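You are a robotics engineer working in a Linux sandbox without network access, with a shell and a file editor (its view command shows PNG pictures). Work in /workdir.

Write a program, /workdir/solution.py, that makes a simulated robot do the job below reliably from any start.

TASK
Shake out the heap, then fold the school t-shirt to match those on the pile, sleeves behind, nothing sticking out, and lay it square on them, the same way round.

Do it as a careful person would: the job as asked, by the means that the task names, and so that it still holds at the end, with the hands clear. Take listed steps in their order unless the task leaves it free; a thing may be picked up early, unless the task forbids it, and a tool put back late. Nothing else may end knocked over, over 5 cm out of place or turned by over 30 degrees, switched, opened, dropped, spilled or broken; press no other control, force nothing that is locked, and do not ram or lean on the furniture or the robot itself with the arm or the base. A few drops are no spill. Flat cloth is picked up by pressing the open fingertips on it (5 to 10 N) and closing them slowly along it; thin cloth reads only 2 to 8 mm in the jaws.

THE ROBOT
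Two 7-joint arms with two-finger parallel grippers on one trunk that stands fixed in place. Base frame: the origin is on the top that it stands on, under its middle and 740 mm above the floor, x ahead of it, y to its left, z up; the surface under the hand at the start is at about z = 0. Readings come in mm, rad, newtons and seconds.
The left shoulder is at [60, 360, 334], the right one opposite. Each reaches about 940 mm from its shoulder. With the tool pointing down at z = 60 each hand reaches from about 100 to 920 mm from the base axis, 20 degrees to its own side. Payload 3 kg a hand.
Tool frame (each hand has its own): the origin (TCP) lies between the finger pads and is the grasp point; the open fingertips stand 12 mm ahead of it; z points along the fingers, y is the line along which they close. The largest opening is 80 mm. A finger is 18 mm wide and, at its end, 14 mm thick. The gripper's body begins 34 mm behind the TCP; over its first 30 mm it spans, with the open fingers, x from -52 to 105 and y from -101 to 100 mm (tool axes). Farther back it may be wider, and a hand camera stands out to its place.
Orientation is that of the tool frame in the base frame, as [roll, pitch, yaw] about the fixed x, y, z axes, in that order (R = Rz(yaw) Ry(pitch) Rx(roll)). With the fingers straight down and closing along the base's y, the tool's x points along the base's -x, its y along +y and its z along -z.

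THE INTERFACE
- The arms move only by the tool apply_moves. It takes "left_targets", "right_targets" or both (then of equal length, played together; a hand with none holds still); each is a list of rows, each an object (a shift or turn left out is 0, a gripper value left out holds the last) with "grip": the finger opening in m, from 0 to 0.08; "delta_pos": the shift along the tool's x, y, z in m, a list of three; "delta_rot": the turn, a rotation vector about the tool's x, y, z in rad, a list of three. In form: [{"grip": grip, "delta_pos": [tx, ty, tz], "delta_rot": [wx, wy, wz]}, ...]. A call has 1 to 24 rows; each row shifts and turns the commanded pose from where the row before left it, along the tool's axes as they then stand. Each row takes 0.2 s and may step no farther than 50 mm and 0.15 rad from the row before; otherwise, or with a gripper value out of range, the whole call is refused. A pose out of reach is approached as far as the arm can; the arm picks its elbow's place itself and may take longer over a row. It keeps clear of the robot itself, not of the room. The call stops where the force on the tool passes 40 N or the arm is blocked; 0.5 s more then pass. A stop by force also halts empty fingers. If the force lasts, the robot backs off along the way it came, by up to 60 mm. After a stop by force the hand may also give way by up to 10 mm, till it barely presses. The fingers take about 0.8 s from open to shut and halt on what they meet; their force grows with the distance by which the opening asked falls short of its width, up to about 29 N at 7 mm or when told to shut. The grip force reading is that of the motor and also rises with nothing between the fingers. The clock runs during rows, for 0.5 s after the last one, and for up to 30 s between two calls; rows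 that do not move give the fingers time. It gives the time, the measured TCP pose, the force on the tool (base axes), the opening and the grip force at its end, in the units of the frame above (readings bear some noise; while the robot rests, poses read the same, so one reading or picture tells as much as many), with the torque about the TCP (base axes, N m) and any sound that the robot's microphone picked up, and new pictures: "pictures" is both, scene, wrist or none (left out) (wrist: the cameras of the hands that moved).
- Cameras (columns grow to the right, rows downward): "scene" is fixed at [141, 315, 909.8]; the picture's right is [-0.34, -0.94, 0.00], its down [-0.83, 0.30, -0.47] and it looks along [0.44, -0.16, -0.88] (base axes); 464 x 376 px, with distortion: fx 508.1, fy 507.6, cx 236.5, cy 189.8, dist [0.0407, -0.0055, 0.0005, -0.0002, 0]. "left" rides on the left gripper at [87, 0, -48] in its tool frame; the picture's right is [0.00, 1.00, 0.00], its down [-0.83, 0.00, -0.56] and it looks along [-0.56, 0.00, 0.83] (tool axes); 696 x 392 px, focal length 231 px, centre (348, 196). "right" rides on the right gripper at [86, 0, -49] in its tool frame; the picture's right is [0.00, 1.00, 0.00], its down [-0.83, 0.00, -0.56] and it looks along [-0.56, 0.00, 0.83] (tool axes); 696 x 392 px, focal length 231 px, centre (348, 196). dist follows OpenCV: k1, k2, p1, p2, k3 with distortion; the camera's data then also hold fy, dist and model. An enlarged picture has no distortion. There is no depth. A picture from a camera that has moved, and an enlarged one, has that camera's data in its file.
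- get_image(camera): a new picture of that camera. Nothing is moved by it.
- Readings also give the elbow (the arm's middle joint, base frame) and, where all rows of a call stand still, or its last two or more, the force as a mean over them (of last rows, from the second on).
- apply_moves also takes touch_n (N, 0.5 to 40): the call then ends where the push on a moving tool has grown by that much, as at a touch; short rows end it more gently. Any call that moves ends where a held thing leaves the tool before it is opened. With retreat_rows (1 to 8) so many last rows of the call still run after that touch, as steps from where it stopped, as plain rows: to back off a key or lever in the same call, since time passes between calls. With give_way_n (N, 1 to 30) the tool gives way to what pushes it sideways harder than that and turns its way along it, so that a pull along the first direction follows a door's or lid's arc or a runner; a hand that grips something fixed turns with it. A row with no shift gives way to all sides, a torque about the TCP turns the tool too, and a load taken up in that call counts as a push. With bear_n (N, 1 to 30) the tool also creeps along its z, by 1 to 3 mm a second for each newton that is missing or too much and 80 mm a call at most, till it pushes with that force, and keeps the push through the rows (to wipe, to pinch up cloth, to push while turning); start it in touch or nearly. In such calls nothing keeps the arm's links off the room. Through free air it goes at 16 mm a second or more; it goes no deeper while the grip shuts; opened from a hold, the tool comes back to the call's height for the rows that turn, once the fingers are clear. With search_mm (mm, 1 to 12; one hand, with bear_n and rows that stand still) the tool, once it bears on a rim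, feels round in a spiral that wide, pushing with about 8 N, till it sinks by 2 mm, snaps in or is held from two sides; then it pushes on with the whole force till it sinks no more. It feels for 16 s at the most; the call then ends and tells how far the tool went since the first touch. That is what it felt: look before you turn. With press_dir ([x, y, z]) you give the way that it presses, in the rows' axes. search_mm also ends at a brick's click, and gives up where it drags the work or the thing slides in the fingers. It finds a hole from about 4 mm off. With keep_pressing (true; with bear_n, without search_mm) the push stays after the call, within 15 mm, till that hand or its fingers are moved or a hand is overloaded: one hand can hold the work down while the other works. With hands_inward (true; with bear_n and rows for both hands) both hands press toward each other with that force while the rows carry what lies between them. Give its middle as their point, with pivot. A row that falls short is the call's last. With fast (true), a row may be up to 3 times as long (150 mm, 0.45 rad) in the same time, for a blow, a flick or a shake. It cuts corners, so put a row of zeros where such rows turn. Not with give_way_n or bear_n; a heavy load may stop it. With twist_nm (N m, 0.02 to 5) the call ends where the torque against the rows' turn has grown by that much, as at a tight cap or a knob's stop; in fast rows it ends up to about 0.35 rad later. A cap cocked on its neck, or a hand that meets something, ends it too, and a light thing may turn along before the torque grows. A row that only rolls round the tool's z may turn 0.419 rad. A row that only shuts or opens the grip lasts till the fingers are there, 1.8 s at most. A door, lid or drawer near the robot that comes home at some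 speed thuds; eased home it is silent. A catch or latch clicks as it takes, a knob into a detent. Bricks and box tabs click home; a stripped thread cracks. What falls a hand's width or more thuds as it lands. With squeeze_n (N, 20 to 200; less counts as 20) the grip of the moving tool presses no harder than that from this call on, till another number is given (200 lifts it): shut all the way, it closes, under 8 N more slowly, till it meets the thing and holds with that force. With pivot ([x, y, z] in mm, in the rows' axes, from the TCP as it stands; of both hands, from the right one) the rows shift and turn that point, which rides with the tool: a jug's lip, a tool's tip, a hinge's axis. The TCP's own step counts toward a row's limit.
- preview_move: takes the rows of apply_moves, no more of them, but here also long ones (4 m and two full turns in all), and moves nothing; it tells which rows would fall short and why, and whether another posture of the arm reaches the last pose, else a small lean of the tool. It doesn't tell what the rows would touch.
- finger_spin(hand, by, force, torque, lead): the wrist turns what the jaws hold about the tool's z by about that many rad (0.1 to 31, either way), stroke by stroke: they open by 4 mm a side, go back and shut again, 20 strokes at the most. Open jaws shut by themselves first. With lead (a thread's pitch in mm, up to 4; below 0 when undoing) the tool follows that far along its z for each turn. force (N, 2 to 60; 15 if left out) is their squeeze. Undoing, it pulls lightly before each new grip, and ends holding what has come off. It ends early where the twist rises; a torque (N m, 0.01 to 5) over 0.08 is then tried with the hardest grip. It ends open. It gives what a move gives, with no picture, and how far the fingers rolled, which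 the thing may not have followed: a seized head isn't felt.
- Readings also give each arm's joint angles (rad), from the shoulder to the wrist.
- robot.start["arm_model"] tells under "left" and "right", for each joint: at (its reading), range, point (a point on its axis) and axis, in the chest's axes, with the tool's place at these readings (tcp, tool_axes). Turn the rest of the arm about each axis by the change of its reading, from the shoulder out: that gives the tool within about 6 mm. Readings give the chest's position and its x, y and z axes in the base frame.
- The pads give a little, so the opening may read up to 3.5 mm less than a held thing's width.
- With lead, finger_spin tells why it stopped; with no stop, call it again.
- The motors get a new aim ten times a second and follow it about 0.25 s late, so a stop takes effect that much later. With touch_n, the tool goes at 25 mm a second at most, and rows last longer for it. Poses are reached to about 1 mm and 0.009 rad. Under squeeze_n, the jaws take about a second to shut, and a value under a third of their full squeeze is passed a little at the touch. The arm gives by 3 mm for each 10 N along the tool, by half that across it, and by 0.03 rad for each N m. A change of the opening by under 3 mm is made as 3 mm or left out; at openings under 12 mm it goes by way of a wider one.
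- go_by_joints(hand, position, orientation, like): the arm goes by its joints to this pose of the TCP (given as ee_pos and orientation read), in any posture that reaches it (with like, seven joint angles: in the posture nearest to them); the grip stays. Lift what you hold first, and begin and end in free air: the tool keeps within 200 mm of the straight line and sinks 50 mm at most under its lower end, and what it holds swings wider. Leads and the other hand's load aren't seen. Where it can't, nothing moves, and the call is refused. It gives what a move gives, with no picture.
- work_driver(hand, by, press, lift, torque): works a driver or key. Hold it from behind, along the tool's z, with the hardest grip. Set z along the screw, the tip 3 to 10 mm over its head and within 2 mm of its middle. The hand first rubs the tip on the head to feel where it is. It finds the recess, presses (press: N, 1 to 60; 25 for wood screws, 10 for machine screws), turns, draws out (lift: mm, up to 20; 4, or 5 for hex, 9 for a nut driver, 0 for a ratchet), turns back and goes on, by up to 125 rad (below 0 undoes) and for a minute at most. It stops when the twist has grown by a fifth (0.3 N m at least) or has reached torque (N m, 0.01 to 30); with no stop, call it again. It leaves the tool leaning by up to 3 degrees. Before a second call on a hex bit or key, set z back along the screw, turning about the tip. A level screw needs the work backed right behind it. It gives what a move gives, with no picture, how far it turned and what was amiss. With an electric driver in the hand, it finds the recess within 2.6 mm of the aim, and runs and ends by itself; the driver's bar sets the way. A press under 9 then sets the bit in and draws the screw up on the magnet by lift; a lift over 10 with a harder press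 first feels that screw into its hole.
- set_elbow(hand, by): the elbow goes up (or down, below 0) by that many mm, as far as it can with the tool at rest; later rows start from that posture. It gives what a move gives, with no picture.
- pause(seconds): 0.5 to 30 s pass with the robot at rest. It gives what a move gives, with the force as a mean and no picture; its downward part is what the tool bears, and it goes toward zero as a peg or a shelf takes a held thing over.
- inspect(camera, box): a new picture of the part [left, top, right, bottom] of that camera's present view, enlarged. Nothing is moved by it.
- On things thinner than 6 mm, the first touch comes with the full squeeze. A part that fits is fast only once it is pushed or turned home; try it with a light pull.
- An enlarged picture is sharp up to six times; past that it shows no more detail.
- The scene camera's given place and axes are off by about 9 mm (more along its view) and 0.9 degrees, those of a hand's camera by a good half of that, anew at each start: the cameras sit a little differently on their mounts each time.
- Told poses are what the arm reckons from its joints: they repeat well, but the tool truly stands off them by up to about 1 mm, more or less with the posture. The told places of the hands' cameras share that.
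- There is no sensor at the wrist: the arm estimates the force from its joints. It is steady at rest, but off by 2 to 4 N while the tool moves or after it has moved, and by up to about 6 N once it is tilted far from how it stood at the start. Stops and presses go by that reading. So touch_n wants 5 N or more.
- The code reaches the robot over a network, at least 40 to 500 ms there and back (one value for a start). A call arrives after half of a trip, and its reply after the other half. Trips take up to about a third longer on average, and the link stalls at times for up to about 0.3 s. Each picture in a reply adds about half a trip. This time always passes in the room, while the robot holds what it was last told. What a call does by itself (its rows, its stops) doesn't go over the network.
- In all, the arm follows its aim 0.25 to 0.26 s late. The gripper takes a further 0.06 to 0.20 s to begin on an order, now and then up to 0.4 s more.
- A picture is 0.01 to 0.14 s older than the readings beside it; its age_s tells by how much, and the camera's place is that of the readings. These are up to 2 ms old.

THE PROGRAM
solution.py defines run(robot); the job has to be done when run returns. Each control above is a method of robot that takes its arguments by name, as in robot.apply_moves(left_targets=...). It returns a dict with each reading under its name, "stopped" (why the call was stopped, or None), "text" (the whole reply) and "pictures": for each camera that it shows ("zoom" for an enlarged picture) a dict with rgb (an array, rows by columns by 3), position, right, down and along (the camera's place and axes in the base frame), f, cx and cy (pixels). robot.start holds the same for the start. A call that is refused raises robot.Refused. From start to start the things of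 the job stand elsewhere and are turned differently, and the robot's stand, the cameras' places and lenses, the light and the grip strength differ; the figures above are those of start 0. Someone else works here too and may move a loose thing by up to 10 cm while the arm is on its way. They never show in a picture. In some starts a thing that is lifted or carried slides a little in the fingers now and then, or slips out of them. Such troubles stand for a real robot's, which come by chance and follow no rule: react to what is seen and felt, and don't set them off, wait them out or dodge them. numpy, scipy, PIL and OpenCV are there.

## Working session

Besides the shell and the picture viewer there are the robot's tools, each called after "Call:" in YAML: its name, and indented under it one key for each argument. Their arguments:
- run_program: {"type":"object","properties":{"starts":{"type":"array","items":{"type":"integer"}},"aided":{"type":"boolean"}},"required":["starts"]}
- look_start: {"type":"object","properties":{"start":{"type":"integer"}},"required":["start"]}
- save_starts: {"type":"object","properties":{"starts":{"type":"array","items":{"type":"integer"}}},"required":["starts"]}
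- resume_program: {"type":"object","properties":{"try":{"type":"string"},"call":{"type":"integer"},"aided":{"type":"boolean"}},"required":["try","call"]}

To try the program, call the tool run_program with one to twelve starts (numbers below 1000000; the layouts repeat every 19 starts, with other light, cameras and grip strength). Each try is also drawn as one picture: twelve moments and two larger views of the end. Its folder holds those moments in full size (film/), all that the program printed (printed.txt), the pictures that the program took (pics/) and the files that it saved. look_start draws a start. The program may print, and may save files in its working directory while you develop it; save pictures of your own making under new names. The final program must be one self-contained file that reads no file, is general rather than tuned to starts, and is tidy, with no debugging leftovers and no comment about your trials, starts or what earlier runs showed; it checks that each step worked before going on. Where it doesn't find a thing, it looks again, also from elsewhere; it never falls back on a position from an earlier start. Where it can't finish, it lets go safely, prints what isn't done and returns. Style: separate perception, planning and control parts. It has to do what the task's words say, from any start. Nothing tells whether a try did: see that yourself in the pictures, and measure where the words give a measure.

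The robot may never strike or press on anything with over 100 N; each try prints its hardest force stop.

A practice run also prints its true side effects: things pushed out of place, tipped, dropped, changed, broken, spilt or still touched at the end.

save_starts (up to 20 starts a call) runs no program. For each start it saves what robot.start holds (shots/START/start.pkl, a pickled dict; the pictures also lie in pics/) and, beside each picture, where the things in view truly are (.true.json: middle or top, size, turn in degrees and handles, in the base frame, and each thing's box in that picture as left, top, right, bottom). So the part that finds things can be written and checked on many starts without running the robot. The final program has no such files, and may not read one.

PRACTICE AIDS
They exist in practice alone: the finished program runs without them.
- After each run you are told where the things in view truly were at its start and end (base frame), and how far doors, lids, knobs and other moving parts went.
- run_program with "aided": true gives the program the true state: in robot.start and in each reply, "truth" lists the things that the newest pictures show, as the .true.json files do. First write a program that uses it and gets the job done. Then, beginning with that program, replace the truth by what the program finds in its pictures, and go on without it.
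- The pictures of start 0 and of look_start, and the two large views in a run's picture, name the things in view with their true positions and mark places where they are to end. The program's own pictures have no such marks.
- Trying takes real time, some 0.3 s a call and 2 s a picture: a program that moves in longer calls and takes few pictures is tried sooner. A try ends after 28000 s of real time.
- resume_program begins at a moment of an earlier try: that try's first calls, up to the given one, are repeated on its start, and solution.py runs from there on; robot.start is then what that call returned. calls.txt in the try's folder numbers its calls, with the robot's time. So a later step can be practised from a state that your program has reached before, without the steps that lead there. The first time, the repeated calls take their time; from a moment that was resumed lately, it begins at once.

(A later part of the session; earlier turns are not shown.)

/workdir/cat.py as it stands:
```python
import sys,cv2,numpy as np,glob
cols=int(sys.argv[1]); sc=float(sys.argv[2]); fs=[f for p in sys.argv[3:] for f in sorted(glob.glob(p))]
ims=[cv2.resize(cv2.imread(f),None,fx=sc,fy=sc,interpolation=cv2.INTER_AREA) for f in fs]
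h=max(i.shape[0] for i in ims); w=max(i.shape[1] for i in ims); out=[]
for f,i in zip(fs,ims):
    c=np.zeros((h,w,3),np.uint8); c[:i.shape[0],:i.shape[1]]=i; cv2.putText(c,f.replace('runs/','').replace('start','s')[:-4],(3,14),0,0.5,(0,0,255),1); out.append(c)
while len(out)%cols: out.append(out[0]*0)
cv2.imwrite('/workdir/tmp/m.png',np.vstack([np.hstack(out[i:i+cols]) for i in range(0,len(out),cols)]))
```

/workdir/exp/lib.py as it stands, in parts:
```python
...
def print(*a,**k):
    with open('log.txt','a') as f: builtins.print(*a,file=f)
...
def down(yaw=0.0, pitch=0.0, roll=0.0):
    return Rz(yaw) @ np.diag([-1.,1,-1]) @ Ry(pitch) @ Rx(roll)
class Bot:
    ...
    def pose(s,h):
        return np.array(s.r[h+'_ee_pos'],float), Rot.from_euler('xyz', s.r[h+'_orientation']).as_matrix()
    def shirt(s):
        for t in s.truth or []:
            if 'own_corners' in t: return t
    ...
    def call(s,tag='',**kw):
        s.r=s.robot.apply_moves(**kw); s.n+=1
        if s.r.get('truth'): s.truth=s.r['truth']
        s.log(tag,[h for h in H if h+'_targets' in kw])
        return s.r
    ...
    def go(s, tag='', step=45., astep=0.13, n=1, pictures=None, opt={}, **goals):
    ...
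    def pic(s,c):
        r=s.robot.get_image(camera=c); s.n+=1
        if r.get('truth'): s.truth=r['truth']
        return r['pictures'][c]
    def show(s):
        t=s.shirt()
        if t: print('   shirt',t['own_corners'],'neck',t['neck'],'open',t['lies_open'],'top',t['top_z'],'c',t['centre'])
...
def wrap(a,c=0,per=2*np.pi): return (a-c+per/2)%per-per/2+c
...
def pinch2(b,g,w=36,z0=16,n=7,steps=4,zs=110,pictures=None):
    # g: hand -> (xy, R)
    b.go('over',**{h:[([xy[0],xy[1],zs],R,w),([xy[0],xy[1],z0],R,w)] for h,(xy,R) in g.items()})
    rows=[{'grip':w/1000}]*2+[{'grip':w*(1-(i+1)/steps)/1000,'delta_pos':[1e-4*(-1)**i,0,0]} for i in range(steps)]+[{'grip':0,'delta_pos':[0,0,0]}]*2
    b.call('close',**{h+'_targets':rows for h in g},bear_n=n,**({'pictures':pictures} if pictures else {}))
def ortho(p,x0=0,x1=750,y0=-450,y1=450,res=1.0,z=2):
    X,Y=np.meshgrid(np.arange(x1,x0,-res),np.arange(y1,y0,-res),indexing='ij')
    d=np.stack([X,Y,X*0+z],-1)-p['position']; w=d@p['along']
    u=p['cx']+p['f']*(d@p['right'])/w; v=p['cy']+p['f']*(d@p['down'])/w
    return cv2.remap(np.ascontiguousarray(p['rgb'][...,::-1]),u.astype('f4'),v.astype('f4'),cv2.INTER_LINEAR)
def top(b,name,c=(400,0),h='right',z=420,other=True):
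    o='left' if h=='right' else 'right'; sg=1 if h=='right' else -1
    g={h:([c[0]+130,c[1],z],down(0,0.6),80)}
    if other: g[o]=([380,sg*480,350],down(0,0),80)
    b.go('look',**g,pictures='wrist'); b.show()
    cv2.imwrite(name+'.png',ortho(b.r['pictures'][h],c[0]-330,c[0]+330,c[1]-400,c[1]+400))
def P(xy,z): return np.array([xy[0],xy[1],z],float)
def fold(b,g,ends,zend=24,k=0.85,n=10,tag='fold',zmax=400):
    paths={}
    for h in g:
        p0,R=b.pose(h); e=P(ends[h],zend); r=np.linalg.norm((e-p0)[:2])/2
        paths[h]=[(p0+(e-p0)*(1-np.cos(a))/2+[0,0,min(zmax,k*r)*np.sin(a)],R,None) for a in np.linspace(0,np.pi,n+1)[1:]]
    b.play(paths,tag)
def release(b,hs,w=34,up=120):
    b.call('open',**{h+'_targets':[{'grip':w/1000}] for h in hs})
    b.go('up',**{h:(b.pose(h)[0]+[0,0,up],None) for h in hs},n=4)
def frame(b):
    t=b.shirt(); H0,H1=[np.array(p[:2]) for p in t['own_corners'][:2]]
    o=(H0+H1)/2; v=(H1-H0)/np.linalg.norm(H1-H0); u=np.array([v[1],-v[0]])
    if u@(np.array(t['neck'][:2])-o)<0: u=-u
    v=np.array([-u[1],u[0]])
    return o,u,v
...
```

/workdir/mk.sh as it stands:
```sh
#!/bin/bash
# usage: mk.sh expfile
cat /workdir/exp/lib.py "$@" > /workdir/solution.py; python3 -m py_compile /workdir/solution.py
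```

View /workdir/tmp/m.png

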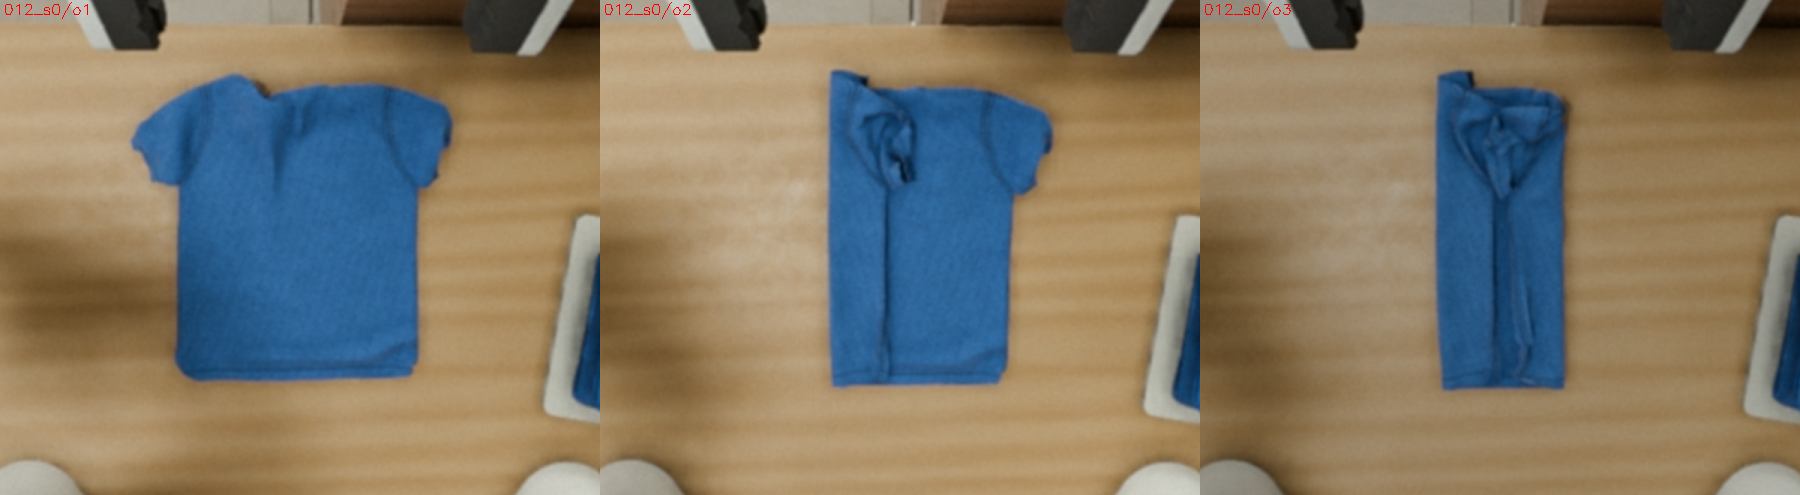

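```bash
cd /workdir; cat >> exp/lib.py <<'EOF'
from scipy import ndimage as ndi
def blue(bgr):
    f=cv2.GaussianBlur(bgr,(0,0),1).astype(float)
    return ndi.binary_fill_holes((f[...,0]>1.25*f[...,2]+6))
def rect(b,name,c,z=10):
    h='right'
    im=ortho(b.r['pictures'][h],c[0]-330,c[0]+330,c[1]-400,c[1]+400,z=z)
    lab,n=ndi.label(blue(im)); best=None
    for k in range(1,n+1):
        ii,jj=np.nonzero(lab==k)
        if len(ii)<8000: continue
        pts=np.c_[c[0]+330-ii,c[1]+400-jj].astype('f4'); d=np.linalg.norm(pts.mean(0)-c)
        if best is None or d<best[0]: best=(d,pts)
    (cx,cy),(w,hh),a=cv2.minAreaRect(best[1]); a=np.radians(a)
    if w<hh: w,hh,a=hh,w,a+np.pi/2
    a=wrap(a,0,np.pi); print('   rect',name,np.array([cx,cy,w,hh,np.degrees(a)]),'fill',round(len(best[1])/w/hh,3))
    return np.array([cx,cy]),w,hh,np.array([np.cos(a),np.sin(a)])
def scoop(b,g,w=40,inside=22,z0=20,n=6,steps=4,zs=100,tilt=0.0,keep=1.0,pictures=None):
    # g: hand -> (edge point, inward direction, R); the inner finger stands still
    goals={};rows={}
    for h,(e,d,R) in g.items():
        c=np.array(e)+np.array(d)*(inside-w/2); d3=P(d,0)
        R=Rot.from_rotvec(np.cross(d3,[0,0,1])*tilt).as_matrix()@R
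        goals[h]=[(P(c,zs),R,w),(P(c,z0),R,w)]
        sh=list(R.T@d3*keep*w/2/steps/1000+[1e-5,0,0])
        rows[h+'_targets']=[{'grip':w/1000}]*2+[{'grip':w*(1-(i+1)/steps)/1000,'delta_pos':sh} for i in range(steps)]+[{'grip':0,'delta_pos':[1e-5,0,0]}]*2
    b.go('over',**goals)
    b.call('close',**rows,bear_n=n,**({'pictures':pictures} if pictures else {}))
EOF
cat > exp/e8.py <<'EOF'
def run(robot):
    b=Bot(robot); b.show()
    c,L,W,u=rect(b,'strip',(420,0)); hem=c-u*L/2
    R=down(np.pi/2)
    b.go('mid',right=(P(hem,170),R))
    scoop(b,{'right':(hem,u,R)},z0=17); b.show()
    p=b.pose('right')[0]
    b.go('drag',right=[(p+[0,0,10],None),(p+[-70,0,10],None)],n=2)
    fold(b,['right'],{'right':p[:2]-[70,0]+u*(L-50)},zend=38,k=0.7,n=14); b.show()
    b.pic('left')
    release(b,['right'])
    top(b,'o1',(420,0))
    c,L,W,u=rect(b,'pack',(460,0)); v=np.array([-u[1],u[0]])
    a=np.arctan2(u[1],u[0]); R=down(a)
    b.go('mid',right=(P(c-v*W/2,170),R),left=([450,400,250],down(-np.pi/2,-0.4)))
    scoop(b,{'right':(c-v*W/2,v,R)},w=60,inside=38,z0=24,steps=6,pictures='wrist'); b.show()
    p=b.pose('right')[0]
    b.go('lift',right=[(p+[0,30,100],None),(p+[0,100,280],None)],n=4,pictures='wrist'); b.show(); b.pic('left')
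    b.go('lay',right=[(P(c+[0,-100],190),None),(P(c+[0,-20],150),None),(P(c+[0,60],80),None),(P(c+[0,85],32),None)],n=2); b.show(); b.pic('left')
    release(b,['right'],w=50)
    top(b,'o2',(420,0))
    c,L,W,u=rect(b,'pack',(460,0))
EOF
./mk.sh exp/e8.py
```

```text
(no output)
```

Call:
resume_program:
  try: "012_start0"
  call: 41
  aided: true

```text
start 0: the program ran to its end; ended at 200 s after 19 calls; force stops 1, the hardest at 42 N; side effects: none; picture: runs/013_start0/film.png
truly, at the start (base frame, mm): blue school t-shirt middle [548.0, 330.0, 32.0], its own corners (two of the hem, then the upper outer ends) [[473.0, 358.0, 1.0], [543.0, 336.0, 1.0], [553.0, 220.0, 1.0], [528.0, 423.0, 1.0]], the middle of its top edge [615.0, 276.0, 5.0], 21% lying open; dial middle [800.0, -140.0, 208.0], turned to 0.0 degrees (shut 0.0, open 355.0); kitchen timer middle [800.0, -140.0, 177.0], turned 0.0 degrees; empty can middle [970.0, -100.0, 219.0], turned 0.0 degrees
truly, at the end (base frame, mm): blue school t-shirt middle [472.0, 12.0, 21.0], its own corners (two of the hem, then the upper outer ends) [[515.0, 52.0, 2.0], [507.0, 74.0, 1.0], [481.0, 32.0, 2.0], [492.0, -43.0, 36.0]], the middle of its top edge [546.0, -28.0, 34.0], 21% lying open; dial middle [800.0, -140.0, 208.0], turned to 0.0 degrees (shut 0.0, open 355.0); kitchen timer middle [800.0, -140.0, 177.0], turned 0.0 degrees
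truly, parts that move: dial turns from 0 (shut) to 355 (open) degrees: 0 at the start, 0 to 0 on the way, 0 at the end; gadget drawer slides from 0 (shut) to 390 (open) mm: 0 at the start, 0 to 0 on the way, 0 at the end
```

```bash
cd /workdir; d=$(ls -d runs/* | tail -1); echo $d; cat $d/log.txt | cut -c1-160; ls $d/pics | grep png | tr '\n' ' '; python3 cat.py 3 0.75 $d/o?.png "$d/pics/0[1-9]*.png"
```

```text
runs/013_start0
   shirt [[249.0, -21.0, 12.0], [250.0, 10.0, 22.0], [548.0, -20.0, 13.0], [554.0, 1.0, 27.0]] neck [631.0, 9.0, 2.0] open 0.46 top 47.0 c [458.0, 1.0, 9.0]
   rect strip [444.   0. 416. 168.   0.] fill 0.934
#1 mid t=160.6 real=3 r:[234.9   0.6 171.6] F[-1.3  0.2  1.2] w80.0 
#2 over t=162.3 real=7 r:[238.1  -0.3  17.6] F[-1.1  0.3  3.2] w39.7 
#3 close t=164.8 real=19 r:[257.3   0.4  16.1] F[-1.7 -2.1  5.4] w3.5 
   shirt [[255.0, -15.0, 17.0], [258.0, 7.0, 14.0], [547.0, -19.0, 13.0], [553.0, 1.0, 27.0]] neck [631.0, 9.0, 2.0] open 0.46 top 47.0 c [457.0, 1.0, 9.0]
#4 drag t=166.4 real=28 r:[188.1  -0.2  24.8] F[ 0.2 -1.4 -0.8] w3.5 
#5 fold t=170.1 real=45 r:[553.6   0.1  36.2] F[-0.5 -2.6  2. ] w3.5 
   shirt [[553.0, -37.0, 39.0], [554.0, 7.0, 34.0], [494.0, -20.0, 12.0], [505.0, 2.0, 17.0]] neck [595.0, 2.0, 2.0] open 0.25 top 68.0 c [475.0, 1.0, 17.0]
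#7 open t=172.2 real=59 r:[553.1   0.3  36.3] F[ 0.  -2.6  1.7] w33.6 
#8 up t=173.8 real=68 r:[552.3   0.5 156.4] F[-2.5 -1.1  0.5] w33.6 
#9 look t=177.4 real=72 l:[379.7 479.8 350.2] F[ 0.  -0.4 -0.7] w80.0 r:[550.   -0.8 420.1] F[ 0.5 -0.3  0.1] w80.0 
   shirt [[549.0, -34.0, 46.0], [565.0, 13.0, 22.0], [494.0, -20.0, 13.0], [501.0, 3.0, 20.0]] neck [595.0, 2.0, 2.0] open 0.26 top 65.0 c [473.0, 2.0, 17.0]
   rect pack [485.5   2.  249.  170.    0. ] fill 0.855
#10 mid t=181.3 real=75 l:[450.1 398.8 250.4] F[-1.   0.2  1.1] w80.0 r:[485.4 -82.5 170.4] F[-0.8 -1.2  1.1] w80.0 
#11 over t=183.0 real=80 r:[485.8 -74.3  24.4] F[-3.8 -1.7  3.3] w59.8 
#12 close t=185.9 real=99 r:[486.4 -44.9  22.6] F[-2.  -3.5  7.4] w3.5 
   shirt [[532.0, -29.0, 40.0], [565.0, 22.0, 16.0], [493.0, -10.0, 6.0], [502.0, 10.0, 18.0]] neck [592.0, 11.0, 2.0] open 0.25 top 64.0 c [472.0, 7.0, 15.0]
#13 lift t=188.7 real=121 r:[487.1  56.  300.6] F[ 1.6 -2.3 -0.7] w3.5 
   shirt [[523.0, 108.0, 252.0], [518.0, 138.0, 30.0], [477.0, 45.0, 7.0], [499.0, 65.0, 163.0]] neck [558.0, 83.0, 185.0] open 0.14 top 298.0 c [475.0, 61.0, 1
#15 lay t=192.7 real=143 r:[485.7  87.3  32.1] F[-0.8 -0.2  2.3] w3.5 
   shirt [[515.0, 67.0, 2.0], [506.0, 89.0, 1.0], [481.0, 46.0, 1.0], [495.0, -26.0, 40.0]] neck [546.0, -9.0, 36.0] open 0.2 top 66.0 c [474.0, 25.0, 21.0]
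#17 open t=194.8 real=157 r:[485.4  86.9  32.3] F[-0.1  0.6  0.6] w49.6 
#18 up t=196.4 real=165 r:[485.3  86.2 151.4] F[-0.5 -1.1  0.7] w49.6 
#19 look t=199.9 real=169 l:[380.4 479.8 351. ] F[ 0.2 -0.9 -1.1] w80.0 r:[549.5  -0.4 420.9] F[-1.4 -2.1 -1.4] w79.7 
   shirt [[515.0, 52.0, 2.0], [507.0, 74.0, 1.0], [481.0, 32.0, 2.0], [492.0, -43.0, 36.0]] neck [546.0, -28.0, 34.0] open 0.21 top 63.0 c [472.0, 12.0, 21.0]
   rect pack [480.    8.  224.2 160.1  -6.9] fill 0.694
065_left.png 065_right.png 073_left.png 076_left.png 076_right.png 080_right.png 081_right.png 082_left.png 085_left.png 088_left.png 088_right.png 
```

View /workdir/tmp/m.png

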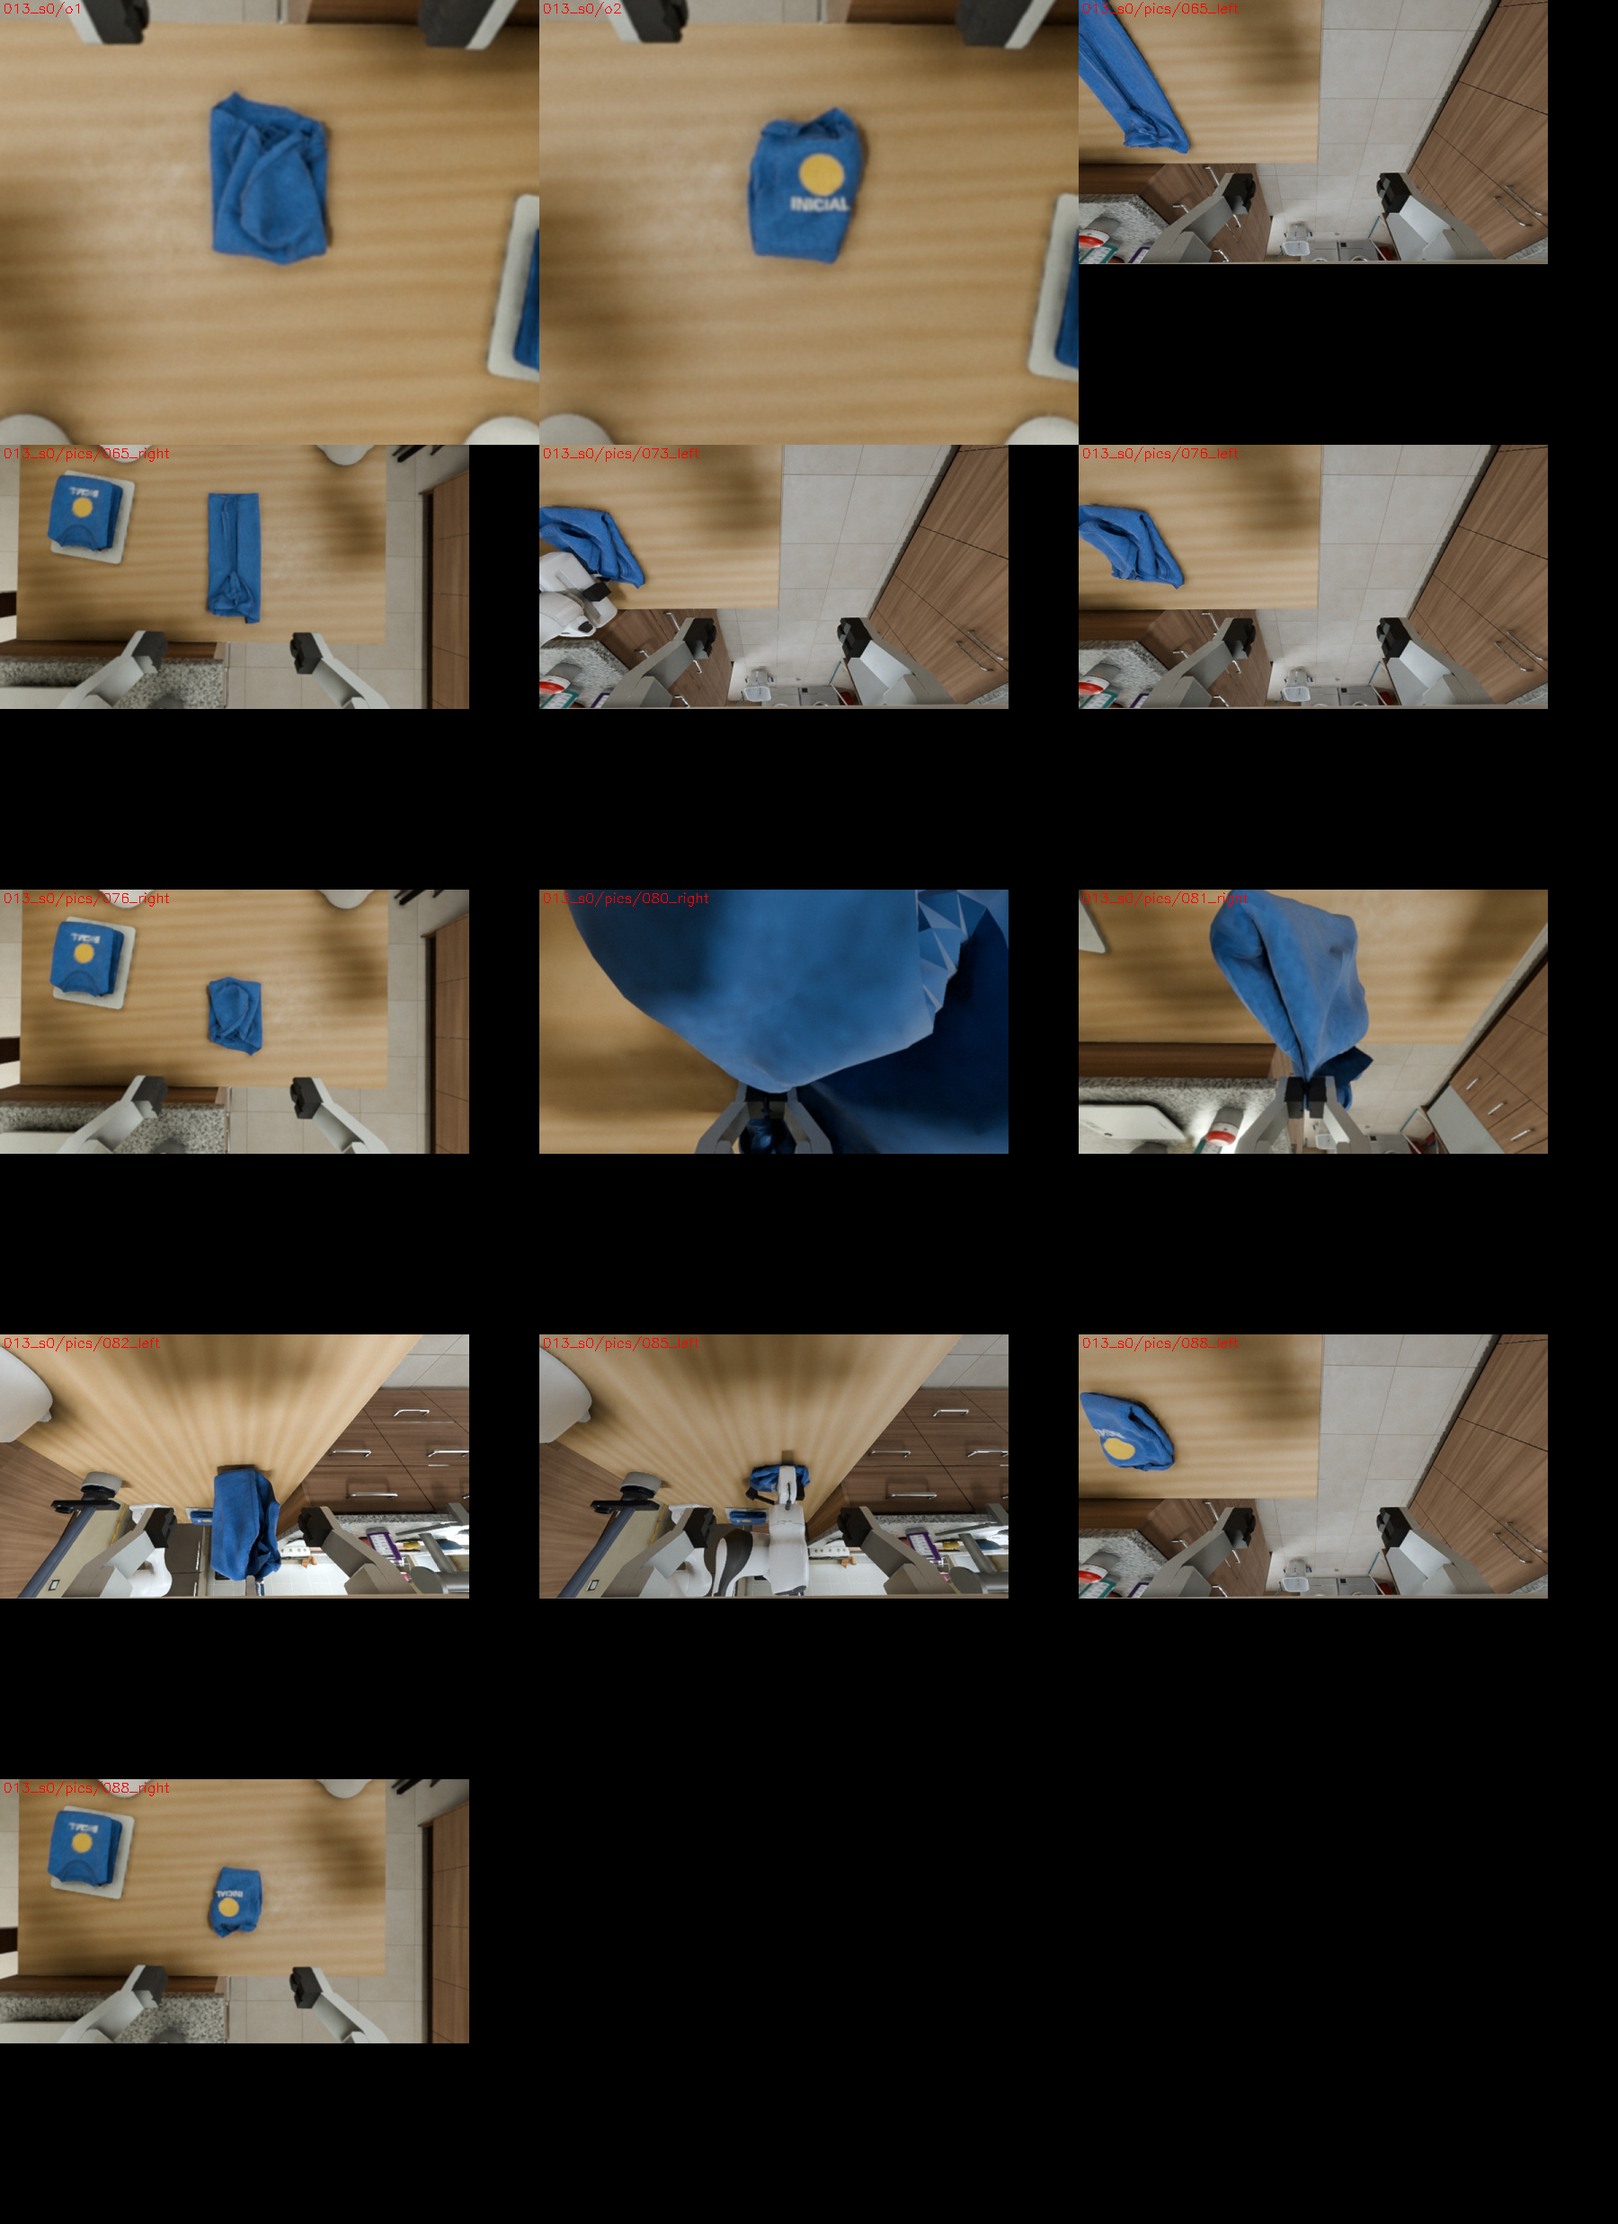

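```bash
cd /workdir; cat >> exp/lib.py <<'EOF'
def variant():
    k=0
    while True:
        try: os.mkdir(f'/workdir/tmp/var{k}'); print('VARIANT',k); return k
        except FileExistsError: k+=1
def toflat(b):
    t=b.shirt(); s=np.array(t['own_corners'][2]); c=np.array(t['centre'])
    d=(c-s)[:2]; a=wrap(np.arctan2(d[1],d[0])-np.pi/2,0,np.pi)
    b.go('park',left=([300,620,420],down(0,0)),right=([480,0,300],down(a)))
    pinch2(b,{'right':(s[:2],down(a))},w=40)
    b.go('up',right=[([s[0]-50,s[1],300],None),([430,250,540],down()),([430,250,480],down())])
    b.go('strip',right=[([430,80,290],down()),([430,-230,40],down())],left=[([380,450,300],down()),([430,330,250],down())],pictures='wrist'); b.show()
    s=np.array(b.shirt()['own_corners'][3])
    pinch2(b,{'left':(s[:2]-[0,8],down())},w=40,z0=19); b.show()
    def both(pts,y): return dict(left=[([x,y,z],None) for x,z in pts],right=[([x,-y,z],None) for x,z in pts])
    b.go('lift',**both([(430,250),(330,420)],205)); b.show()
    b.go('lay',**both([(270,340),(400,230),(600,25)],205)); b.show()
    release(b,H); top(b,'o0',(430,0))
    Hs=sorted([np.array(p[:2]) for p in b.shirt()['own_corners'][:2]],key=lambda p:-p[1])
    b.go('mid',left=([380,160,200],down(np.pi/4)),right=([380,-160,200],down(-np.pi/4)))
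    pinch2(b,{'left':(Hs[0]+[12,-12],down(np.pi/4)),'right':(Hs[1]+[12,12],down(-np.pi/4))}); b.show()
    b.go('lift',**both([(370,230),(300,450),(160,450)],145)); b.show()
    b.go('lay',**both([(150,420),(220,375),(595,22)],145)); b.show()
    release(b,H); top(b,'o1',(400,0))
def sidefold(b,o,u,v,s,f=97,B=(300,198)):
    A=(22,158); pts=[A,B]; w=[o+u*p[0]+v*s*p[1] for p in pts]; e=[o+u*p[0]+v*s*(2*f-p[1]+22) for p in pts]
    own='left' if s*v[1]>0 else 'right'; oth='right' if own=='left' else 'left'
    far=int(w[1][0]>w[0][0]); a=wrap(np.arctan2(u[1],u[0]),0,np.pi)
    b.go('mid',**{own:(P(w[far],170),down(a)),oth:(P(w[1-far],170),down(a))})
    g={own:(w[far],-s*v,down(a)),oth:(w[1-far],-s*v,down(a))}
    scoop(b,g,z0=16,w=36,inside=24); b.show()
    fold(b,g,{own:e[far],oth:e[1-far]}); b.show()
    release(b,H)
def halffold(b):
    c,L,W,u=rect(b,'strip',(400,0)); v=np.array([-u[1],u[0]]); a=np.arctan2(u[1],u[0]); hem=c+u*L/2
    g={'left':(hem+v*70,-u,down(a-np.pi/2)),'right':(hem-v*70,-u,down(a+np.pi/2))}
    b.go('mid',left=(P(hem+v*120-u*30,200),g['left'][2]),right=(P(hem-v*120-u*30,200),g['right'][2]))
    scoop(b,g,z0=18,w=40,inside=28); b.show()
    e=c-u*(L/2-32)
    fold(b,g,{'left':e+v*70,'right':e-v*70},zend=34,k=0.7,n=14); b.show()
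    release(b,H); b.go('apart',left=([300,130,250],None),right=([300,-130,250],None))
EOF
cat > exp/e9.py <<'EOF'
def run(robot):
    b=Bot(robot); V=variant()
    toflat(b)
    o,u,v=frame(b)
    sidefold(b,o,u,v,1); top(b,'o2',(400,0))
    o2,u,v2=o,u,v
    sidefold(b,o,u,v,-1); top(b,'o3',(400,0))
    halffold(b); top(b,'o4',(400,0))
    c,L,W,u=rect(b,'pack',(300,0)); v=np.array([-u[1],u[0]]); a=np.arctan2(u[1],u[0])
    two,end,kw=[(0,-1,dict(w=60,inside=48,keep=0)),(0,-1,dict(w=70,inside=58,keep=-1,tilt=0.2)),(0,-1,dict(w=66,inside=85,keep=0)),
     (0,1,dict(w=60,inside=48,keep=0)),(0,1,dict(w=70,inside=58,keep=-1,tilt=0.2)),
     (1,-1,dict(w=60,inside=48,keep=0)),(1,-1,dict(w=70,inside=58,keep=-1,tilt=0.2)),(1,-1,dict(w=66,inside=85,keep=0))][V%8]
    e=c+end*u*L/2
    if two:
        g={'left':(e+v*68,-end*u,down(a-np.pi/2)),'right':(e-v*68,-end*u,down(a+np.pi/2))}; ys={'left':68,'right':-68}
        b.go('mid',left=([300,130,200],g['left'][2]),right=([300,-130,200],g['right'][2]))
    else:
        g={'right':(e-(end*u*12 if end<0 else 0),-end*u,down(a+np.pi/2))}; ys={'right':0}
        b.go('mid',right=(P(e,200),g['right'][2]),left=([380,400,230],down(-np.pi/2,-0.3)))
    scoop(b,g,z0=26,steps=7,n=8,**kw); b.show()
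    def path(pts): return {h:[([x,ys[h],z],down(np.pi/2*(-1 if h=='left' else 1))) for x,z in pts] for h in g}
    x=b.pose('right')[0][0]
    b.go('lift',**path([(x-end*40,110),(c[0]-end*60,300),(330 if end<0 else 520,300)]),n=3,pictures='both'); b.show(); b.pic('left')
    x=330 if end<0 else 520
    b.go('lay',**path([(x,215),(x-end*60,175),(x-end*150,105),(x-end*215,36)]),n=2); b.show()
    release(b,list(g),w=60)
    if two: b.go('apart',left=([500,130,250],None),right=([500,-130,250],None))
    top(b,'o5',(420,0))
    c,L,W,u=rect(b,'pack',(430,0))
EOF
rm -rf tmp/var*; ./mk.sh exp/e9.py
```

```text
(no output)
```

Call:
run_program:
  starts: [0,14,16,18,19,33,35,37]
  aided: true

```text
start 0: the program ran to its end; ended at 162 s after 52 calls; force stops 3, the hardest at 48 N; side effects: none; picture: runs/014_start0/film.png
truly, at the start (base frame, mm): blue school t-shirt middle [548.0, 330.0, 32.0], its own corners (two of the hem, then the upper outer ends) [[473.0, 358.0, 1.0], [543.0, 336.0, 1.0], [553.0, 220.0, 1.0], [528.0, 423.0, 1.0]], the middle of its top edge [615.0, 276.0, 5.0], 21% lying open; dial middle [800.0, -140.0, 208.0], turned to 0.0 degrees (shut 0.0, open 355.0); kitchen timer middle [800.0, -140.0, 177.0], turned 0.0 degrees; empty can middle [970.0, -100.0, 219.0], turned 0.0 degrees
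truly, at the end (base frame, mm): blue school t-shirt middle [496.0, 47.0, 9.0], its own corners (two of the hem, then the upper outer ends) [[465.0, 224.0, 2.0], [467.0, 110.0, 16.0], [647.0, -116.0, 8.0], [340.0, 139.0, 1.0]], the middle of its top edge [408.0, -100.0, 6.0], 60% lying open; dial middle [800.0, -140.0, 208.0], turned to 0.0 degrees (shut 0.0, open 355.0); kitchen timer middle [800.0, -140.0, 177.0], turned 0.0 degrees
truly, parts that move: dial turns from 0 (shut) to 355 (open) degrees: 0 at the start, 0 to 0 on the way, 0 at the end; gadget drawer slides from 0 (shut) to 390 (open) mm: 0 at the start, 0 to 0 on the way, 0 at the end

start 14: the program ran to its end; ended at 139 s after 52 calls; force stops 2, the hardest at 45 N; side effects: none; picture: runs/014_start14/film.png
truly, at the start (base frame, mm): blue school t-shirt middle [554.0, 362.0, 32.0], its own corners (two of the hem, then the upper outer ends) [[475.0, 361.0, 1.0], [548.0, 366.0, 1.0], [599.0, 261.0, 1.0], [503.0, 442.0, 1.0]], the middle of its top edge [637.0, 336.0, 5.0], 21% lying open; dial middle [800.0, -140.0, 208.0], turned to 0.0 degrees (shut 0.0, open 355.0); kitchen timer middle [800.0, -140.0, 177.0], turned 0.0 degrees
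truly, at the end (base frame, mm): blue school t-shirt middle [405.0, 190.0, 24.0], its own corners (two of the hem, then the upper outer ends) [[363.0, 117.0, 21.0], [347.0, 200.0, 2.0], [445.0, 226.0, 1.0], [416.0, 249.0, 35.0]], the middle of its top edge [450.0, 180.0, 7.0], 20% lying open; dial middle [800.0, -140.0, 208.0], turned to 0.0 degrees (shut 0.0, open 355.0); kitchen timer middle [800.0, -140.0, 177.0], turned 0.0 degrees
truly, parts that move: dial turns from 0 (shut) to 355 (open) degrees: 0 at the start, 0 to 0 on the way, 0 at the end; gadget drawer slides from 0 (shut) to 390 (open) mm: 0 at the start, 0 to 0 on the way, 0 at the end

start 16: the program ran to its end; ended at 140 s after 51 calls; force stops 5, the hardest at 46 N; side effects: none; picture: runs/014_start16/film.png
truly, at the start (base frame, mm): blue school t-shirt middle [557.0, 304.0, 32.0], its own corners (two of the hem, then the upper outer ends) [[479.0, 316.0, 1.0], [551.0, 309.0, 1.0], [585.0, 198.0, 1.0], [519.0, 391.0, 1.0]], the middle of its top edge [634.0, 265.0, 5.0], 21% lying open; dial middle [800.0, -140.0, 208.0], turned to 0.0 degrees (shut 0.0, open 355.0); kitchen timer middle [800.0, -140.0, 177.0], turned 0.0 degrees
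truly, at the end (base frame, mm): blue school t-shirt middle [419.0, 0.0, 20.0], its own corners (two of the hem, then the upper outer ends) [[490.0, 86.0, 30.0], [462.0, -75.0, 7.0], [409.0, -80.0, 32.0], [339.0, 83.0, 1.0]], the middle of its top edge [485.0, 12.0, 34.0], 29% lying open; dial middle [800.0, -140.0, 208.0], turned to 0.0 degrees (shut 0.0, open 355.0); kitchen timer middle [800.0, -140.0, 177.0], turned 0.0 degrees
truly, parts that move: dial turns from 0 (shut) to 355 (open) degrees: 0 at the start, 0 to 0 on the way, 0 at the end; gadget drawer slides from 0 (shut) to 390 (open) mm: 0 at the start, 0 to 0 on the way, 0 at the end

start 18: the program ran to its end; ended at 153 s after 52 calls; force stops 1, the hardest at 40 N; side effects: none; picture: runs/014_start18/film.png
truly, at the start (base frame, mm): blue school t-shirt middle [538.0, 302.0, 32.0], its own corners (two of the hem, then the upper outer ends) [[458.0, 302.0, 1.0], [531.0, 306.0, 1.0], [582.0, 201.0, 1.0], [487.0, 382.0, 1.0]], the middle of its top edge [620.0, 275.0, 5.0], 21% lying open; dial middle [800.0, -140.0, 208.0], turned to 0.0 degrees (shut 0.0, open 355.0); kitchen timer middle [800.0, -140.0, 177.0], turned 0.0 degrees
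truly, at the end (base frame, mm): blue school t-shirt middle [437.0, 11.0, 14.0], its own corners (two of the hem, then the upper outer ends) [[428.0, 194.0, 5.0], [468.0, -11.0, 12.0], [331.0, -98.0, 12.0], [506.0, 136.0, 7.0]], the middle of its top edge [497.0, -70.0, 27.0], 40% lying open; dial middle [800.0, -140.0, 208.0], turned to 0.0 degrees (shut 0.0, open 355.0); kitchen timer middle [800.0, -140.0, 177.0], turned 0.0 degrees
truly, parts that move: dial turns from 0 (shut) to 355 (open) degrees: 0 at the start, 0 to 0 on the way, 0 at the end; gadget drawer slides from 0 (shut) to 390 (open) mm: 0 at the start, 0 to 0 on the way, 0 at the end

start 19: the program ran to its end; ended at 141 s after 51 calls; force stops 1, the hardest at 40 N; side effects: none; picture: runs/014_start19/film.png
truly, at the start (base frame, mm): blue school t-shirt middle [547.0, 330.0, 32.0], its own corners (two of the hem, then the upper outer ends) [[473.0, 358.0, 1.0], [543.0, 336.0, 1.0], [553.0, 220.0, 1.0], [528.0, 423.0, 1.0]], the middle of its top edge [615.0, 276.0, 5.0], 21% lying open; dial middle [800.0, -140.0, 208.0], turned to 0.0 degrees (shut 0.0, open 355.0); kitchen timer middle [800.0, -140.0, 177.0], turned 0.0 degrees
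truly, at the end (base frame, mm): blue school t-shirt middle [456.0, 1.0, 17.0], its own corners (two of the hem, then the upper outer ends) [[427.0, 14.0, 20.0], [438.0, 7.0, 13.0], [477.0, -138.0, 4.0], [530.0, 194.0, 1.0]], the middle of its top edge [348.0, 12.0, 2.0], 35% lying open; dial middle [800.0, -140.0, 208.0], turned to 0.0 degrees (shut 0.0, open 355.0); kitchen timer middle [800.0, -140.0, 177.0], turned 0.0 degrees
truly, parts that move: dial turns from 0 (shut) to 355 (open) degrees: 0 at the start, 0 to 0 on the way, 0 at the end; gadget drawer slides from 0 (shut) to 390 (open) mm: 0 at the start, 0 to 0 on the way, 0 at the end

start 33: the program ran to its end; ended at 122 s after 51 calls; force stops 1, the hardest at 50 N; side effects: none; picture: runs/014_start33/film.png
truly, at the start (base frame, mm): blue school t-shirt middle [554.0, 362.0, 32.0], its own corners (two of the hem, then the upper outer ends) [[475.0, 361.0, 1.0], [548.0, 366.0, 1.0], [599.0, 261.0, 1.0], [503.0, 442.0, 1.0]], the middle of its top edge [637.0, 336.0, 5.0], 21% lying open; dial middle [800.0, -140.0, 208.0], turned to 0.0 degrees (shut 0.0, open 355.0); kitchen timer middle [800.0, -140.0, 177.0], turned 0.0 degrees
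truly, at the end (base frame, mm): blue school t-shirt middle [442.0, -8.0, 20.0], its own corners (two of the hem, then the upper outer ends) [[561.0, -60.0, 29.0], [498.0, 32.0, 23.0], [333.0, -85.0, 13.0], [378.0, 35.0, 1.0]], the middle of its top edge [388.0, -78.0, 2.0], 26% lying open; dial middle [800.0, -140.0, 208.0], turned to 0.0 degrees (shut 0.0, open 355.0); kitchen timer middle [800.0, -140.0, 177.0], turned 0.0 degrees
truly, parts that move: dial turns from 0 (shut) to 355 (open) degrees: 0 at the start, 0 to 0 on the way, 0 at the end; gadget drawer slides from 0 (shut) to 390 (open) mm: 0 at the start, 0 to 0 on the way, 0 at the end

start 35: the program ran to its end; ended at 141 s after 51 calls; force stops 1, the hardest at 40 N; side effects: none; picture: runs/014_start35/film.png
truly, at the start (base frame, mm): blue school t-shirt middle [557.0, 304.0, 32.0], its own corners (two of the hem, then the upper outer ends) [[478.0, 316.0, 1.0], [551.0, 309.0, 1.0], [585.0, 198.0, 1.0], [519.0, 391.0, 1.0]], the middle of its top edge [634.0, 265.0, 5.0], 21% lying open; dial middle [800.0, -140.0, 208.0], turned to 0.0 degrees (shut 0.0, open 355.0); kitchen timer middle [800.0, -140.0, 177.0], turned 0.0 degrees
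truly, at the end (base frame, mm): blue school t-shirt middle [439.0, 2.0, 20.0], its own corners (two of the hem, then the upper outer ends) [[473.0, 66.0, 2.0], [441.0, -33.0, 10.0], [360.0, -87.0, 10.0], [445.0, -8.0, 27.0]], the middle of its top edge [504.0, -5.0, 29.0], 25% lying open; dial middle [800.0, -140.0, 208.0], turned to 0.0 degrees (shut 0.0, open 355.0); kitchen timer middle [800.0, -140.0, 177.0], turned 0.0 degrees
truly, parts that move: dial turns from 0 (shut) to 355 (open) degrees: 0 at the start, 0 to 0 on the way, 0 at the end; gadget drawer slides from 0 (shut) to 390 (open) mm: 0 at the start, 0 to 0 on the way, 0 at the end

start 37: the program ran to its end; ended at 156 s after 51 calls; force stops 2, the hardest at 40 N; side effects: none; picture: runs/014_start37/film.png
truly, at the start (base frame, mm): blue school t-shirt middle [538.0, 302.0, 32.0], its own corners (two of the hem, then the upper outer ends) [[458.0, 302.0, 1.0], [531.0, 306.0, 1.0], [582.0, 201.0, 1.0], [487.0, 382.0, 1.0]], the middle of its top edge [620.0, 275.0, 5.0], 21% lying open; dial middle [800.0, -140.0, 208.0], turned to 0.0 degrees (shut 0.0, open 355.0); kitchen timer middle [800.0, -140.0, 177.0], turned 0.0 degrees
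truly, at the end (base frame, mm): blue school t-shirt middle [423.0, 5.0, 20.0], its own corners (two of the hem, then the upper outer ends) [[422.0, 8.0, 65.0], [391.0, -50.0, 9.0], [437.0, -135.0, 1.0], [526.0, 117.0, 1.0]], the middle of its top edge [350.0, 93.0, 2.0], 29% lying open; dial middle [800.0, -140.0, 208.0], turned to 0.0 degrees (shut 0.0, open 355.0); kitchen timer middle [800.0, -140.0, 177.0], turned 0.0 degrees
truly, parts that move: dial turns from 0 (shut) to 355 (open) degrees: 0 at the start, 0 to 0 on the way, 0 at the end; gadget drawer slides from 0 (shut) to 390 (open) mm: 0 at the start, 0 to 0 on the way, 0 at the end
```

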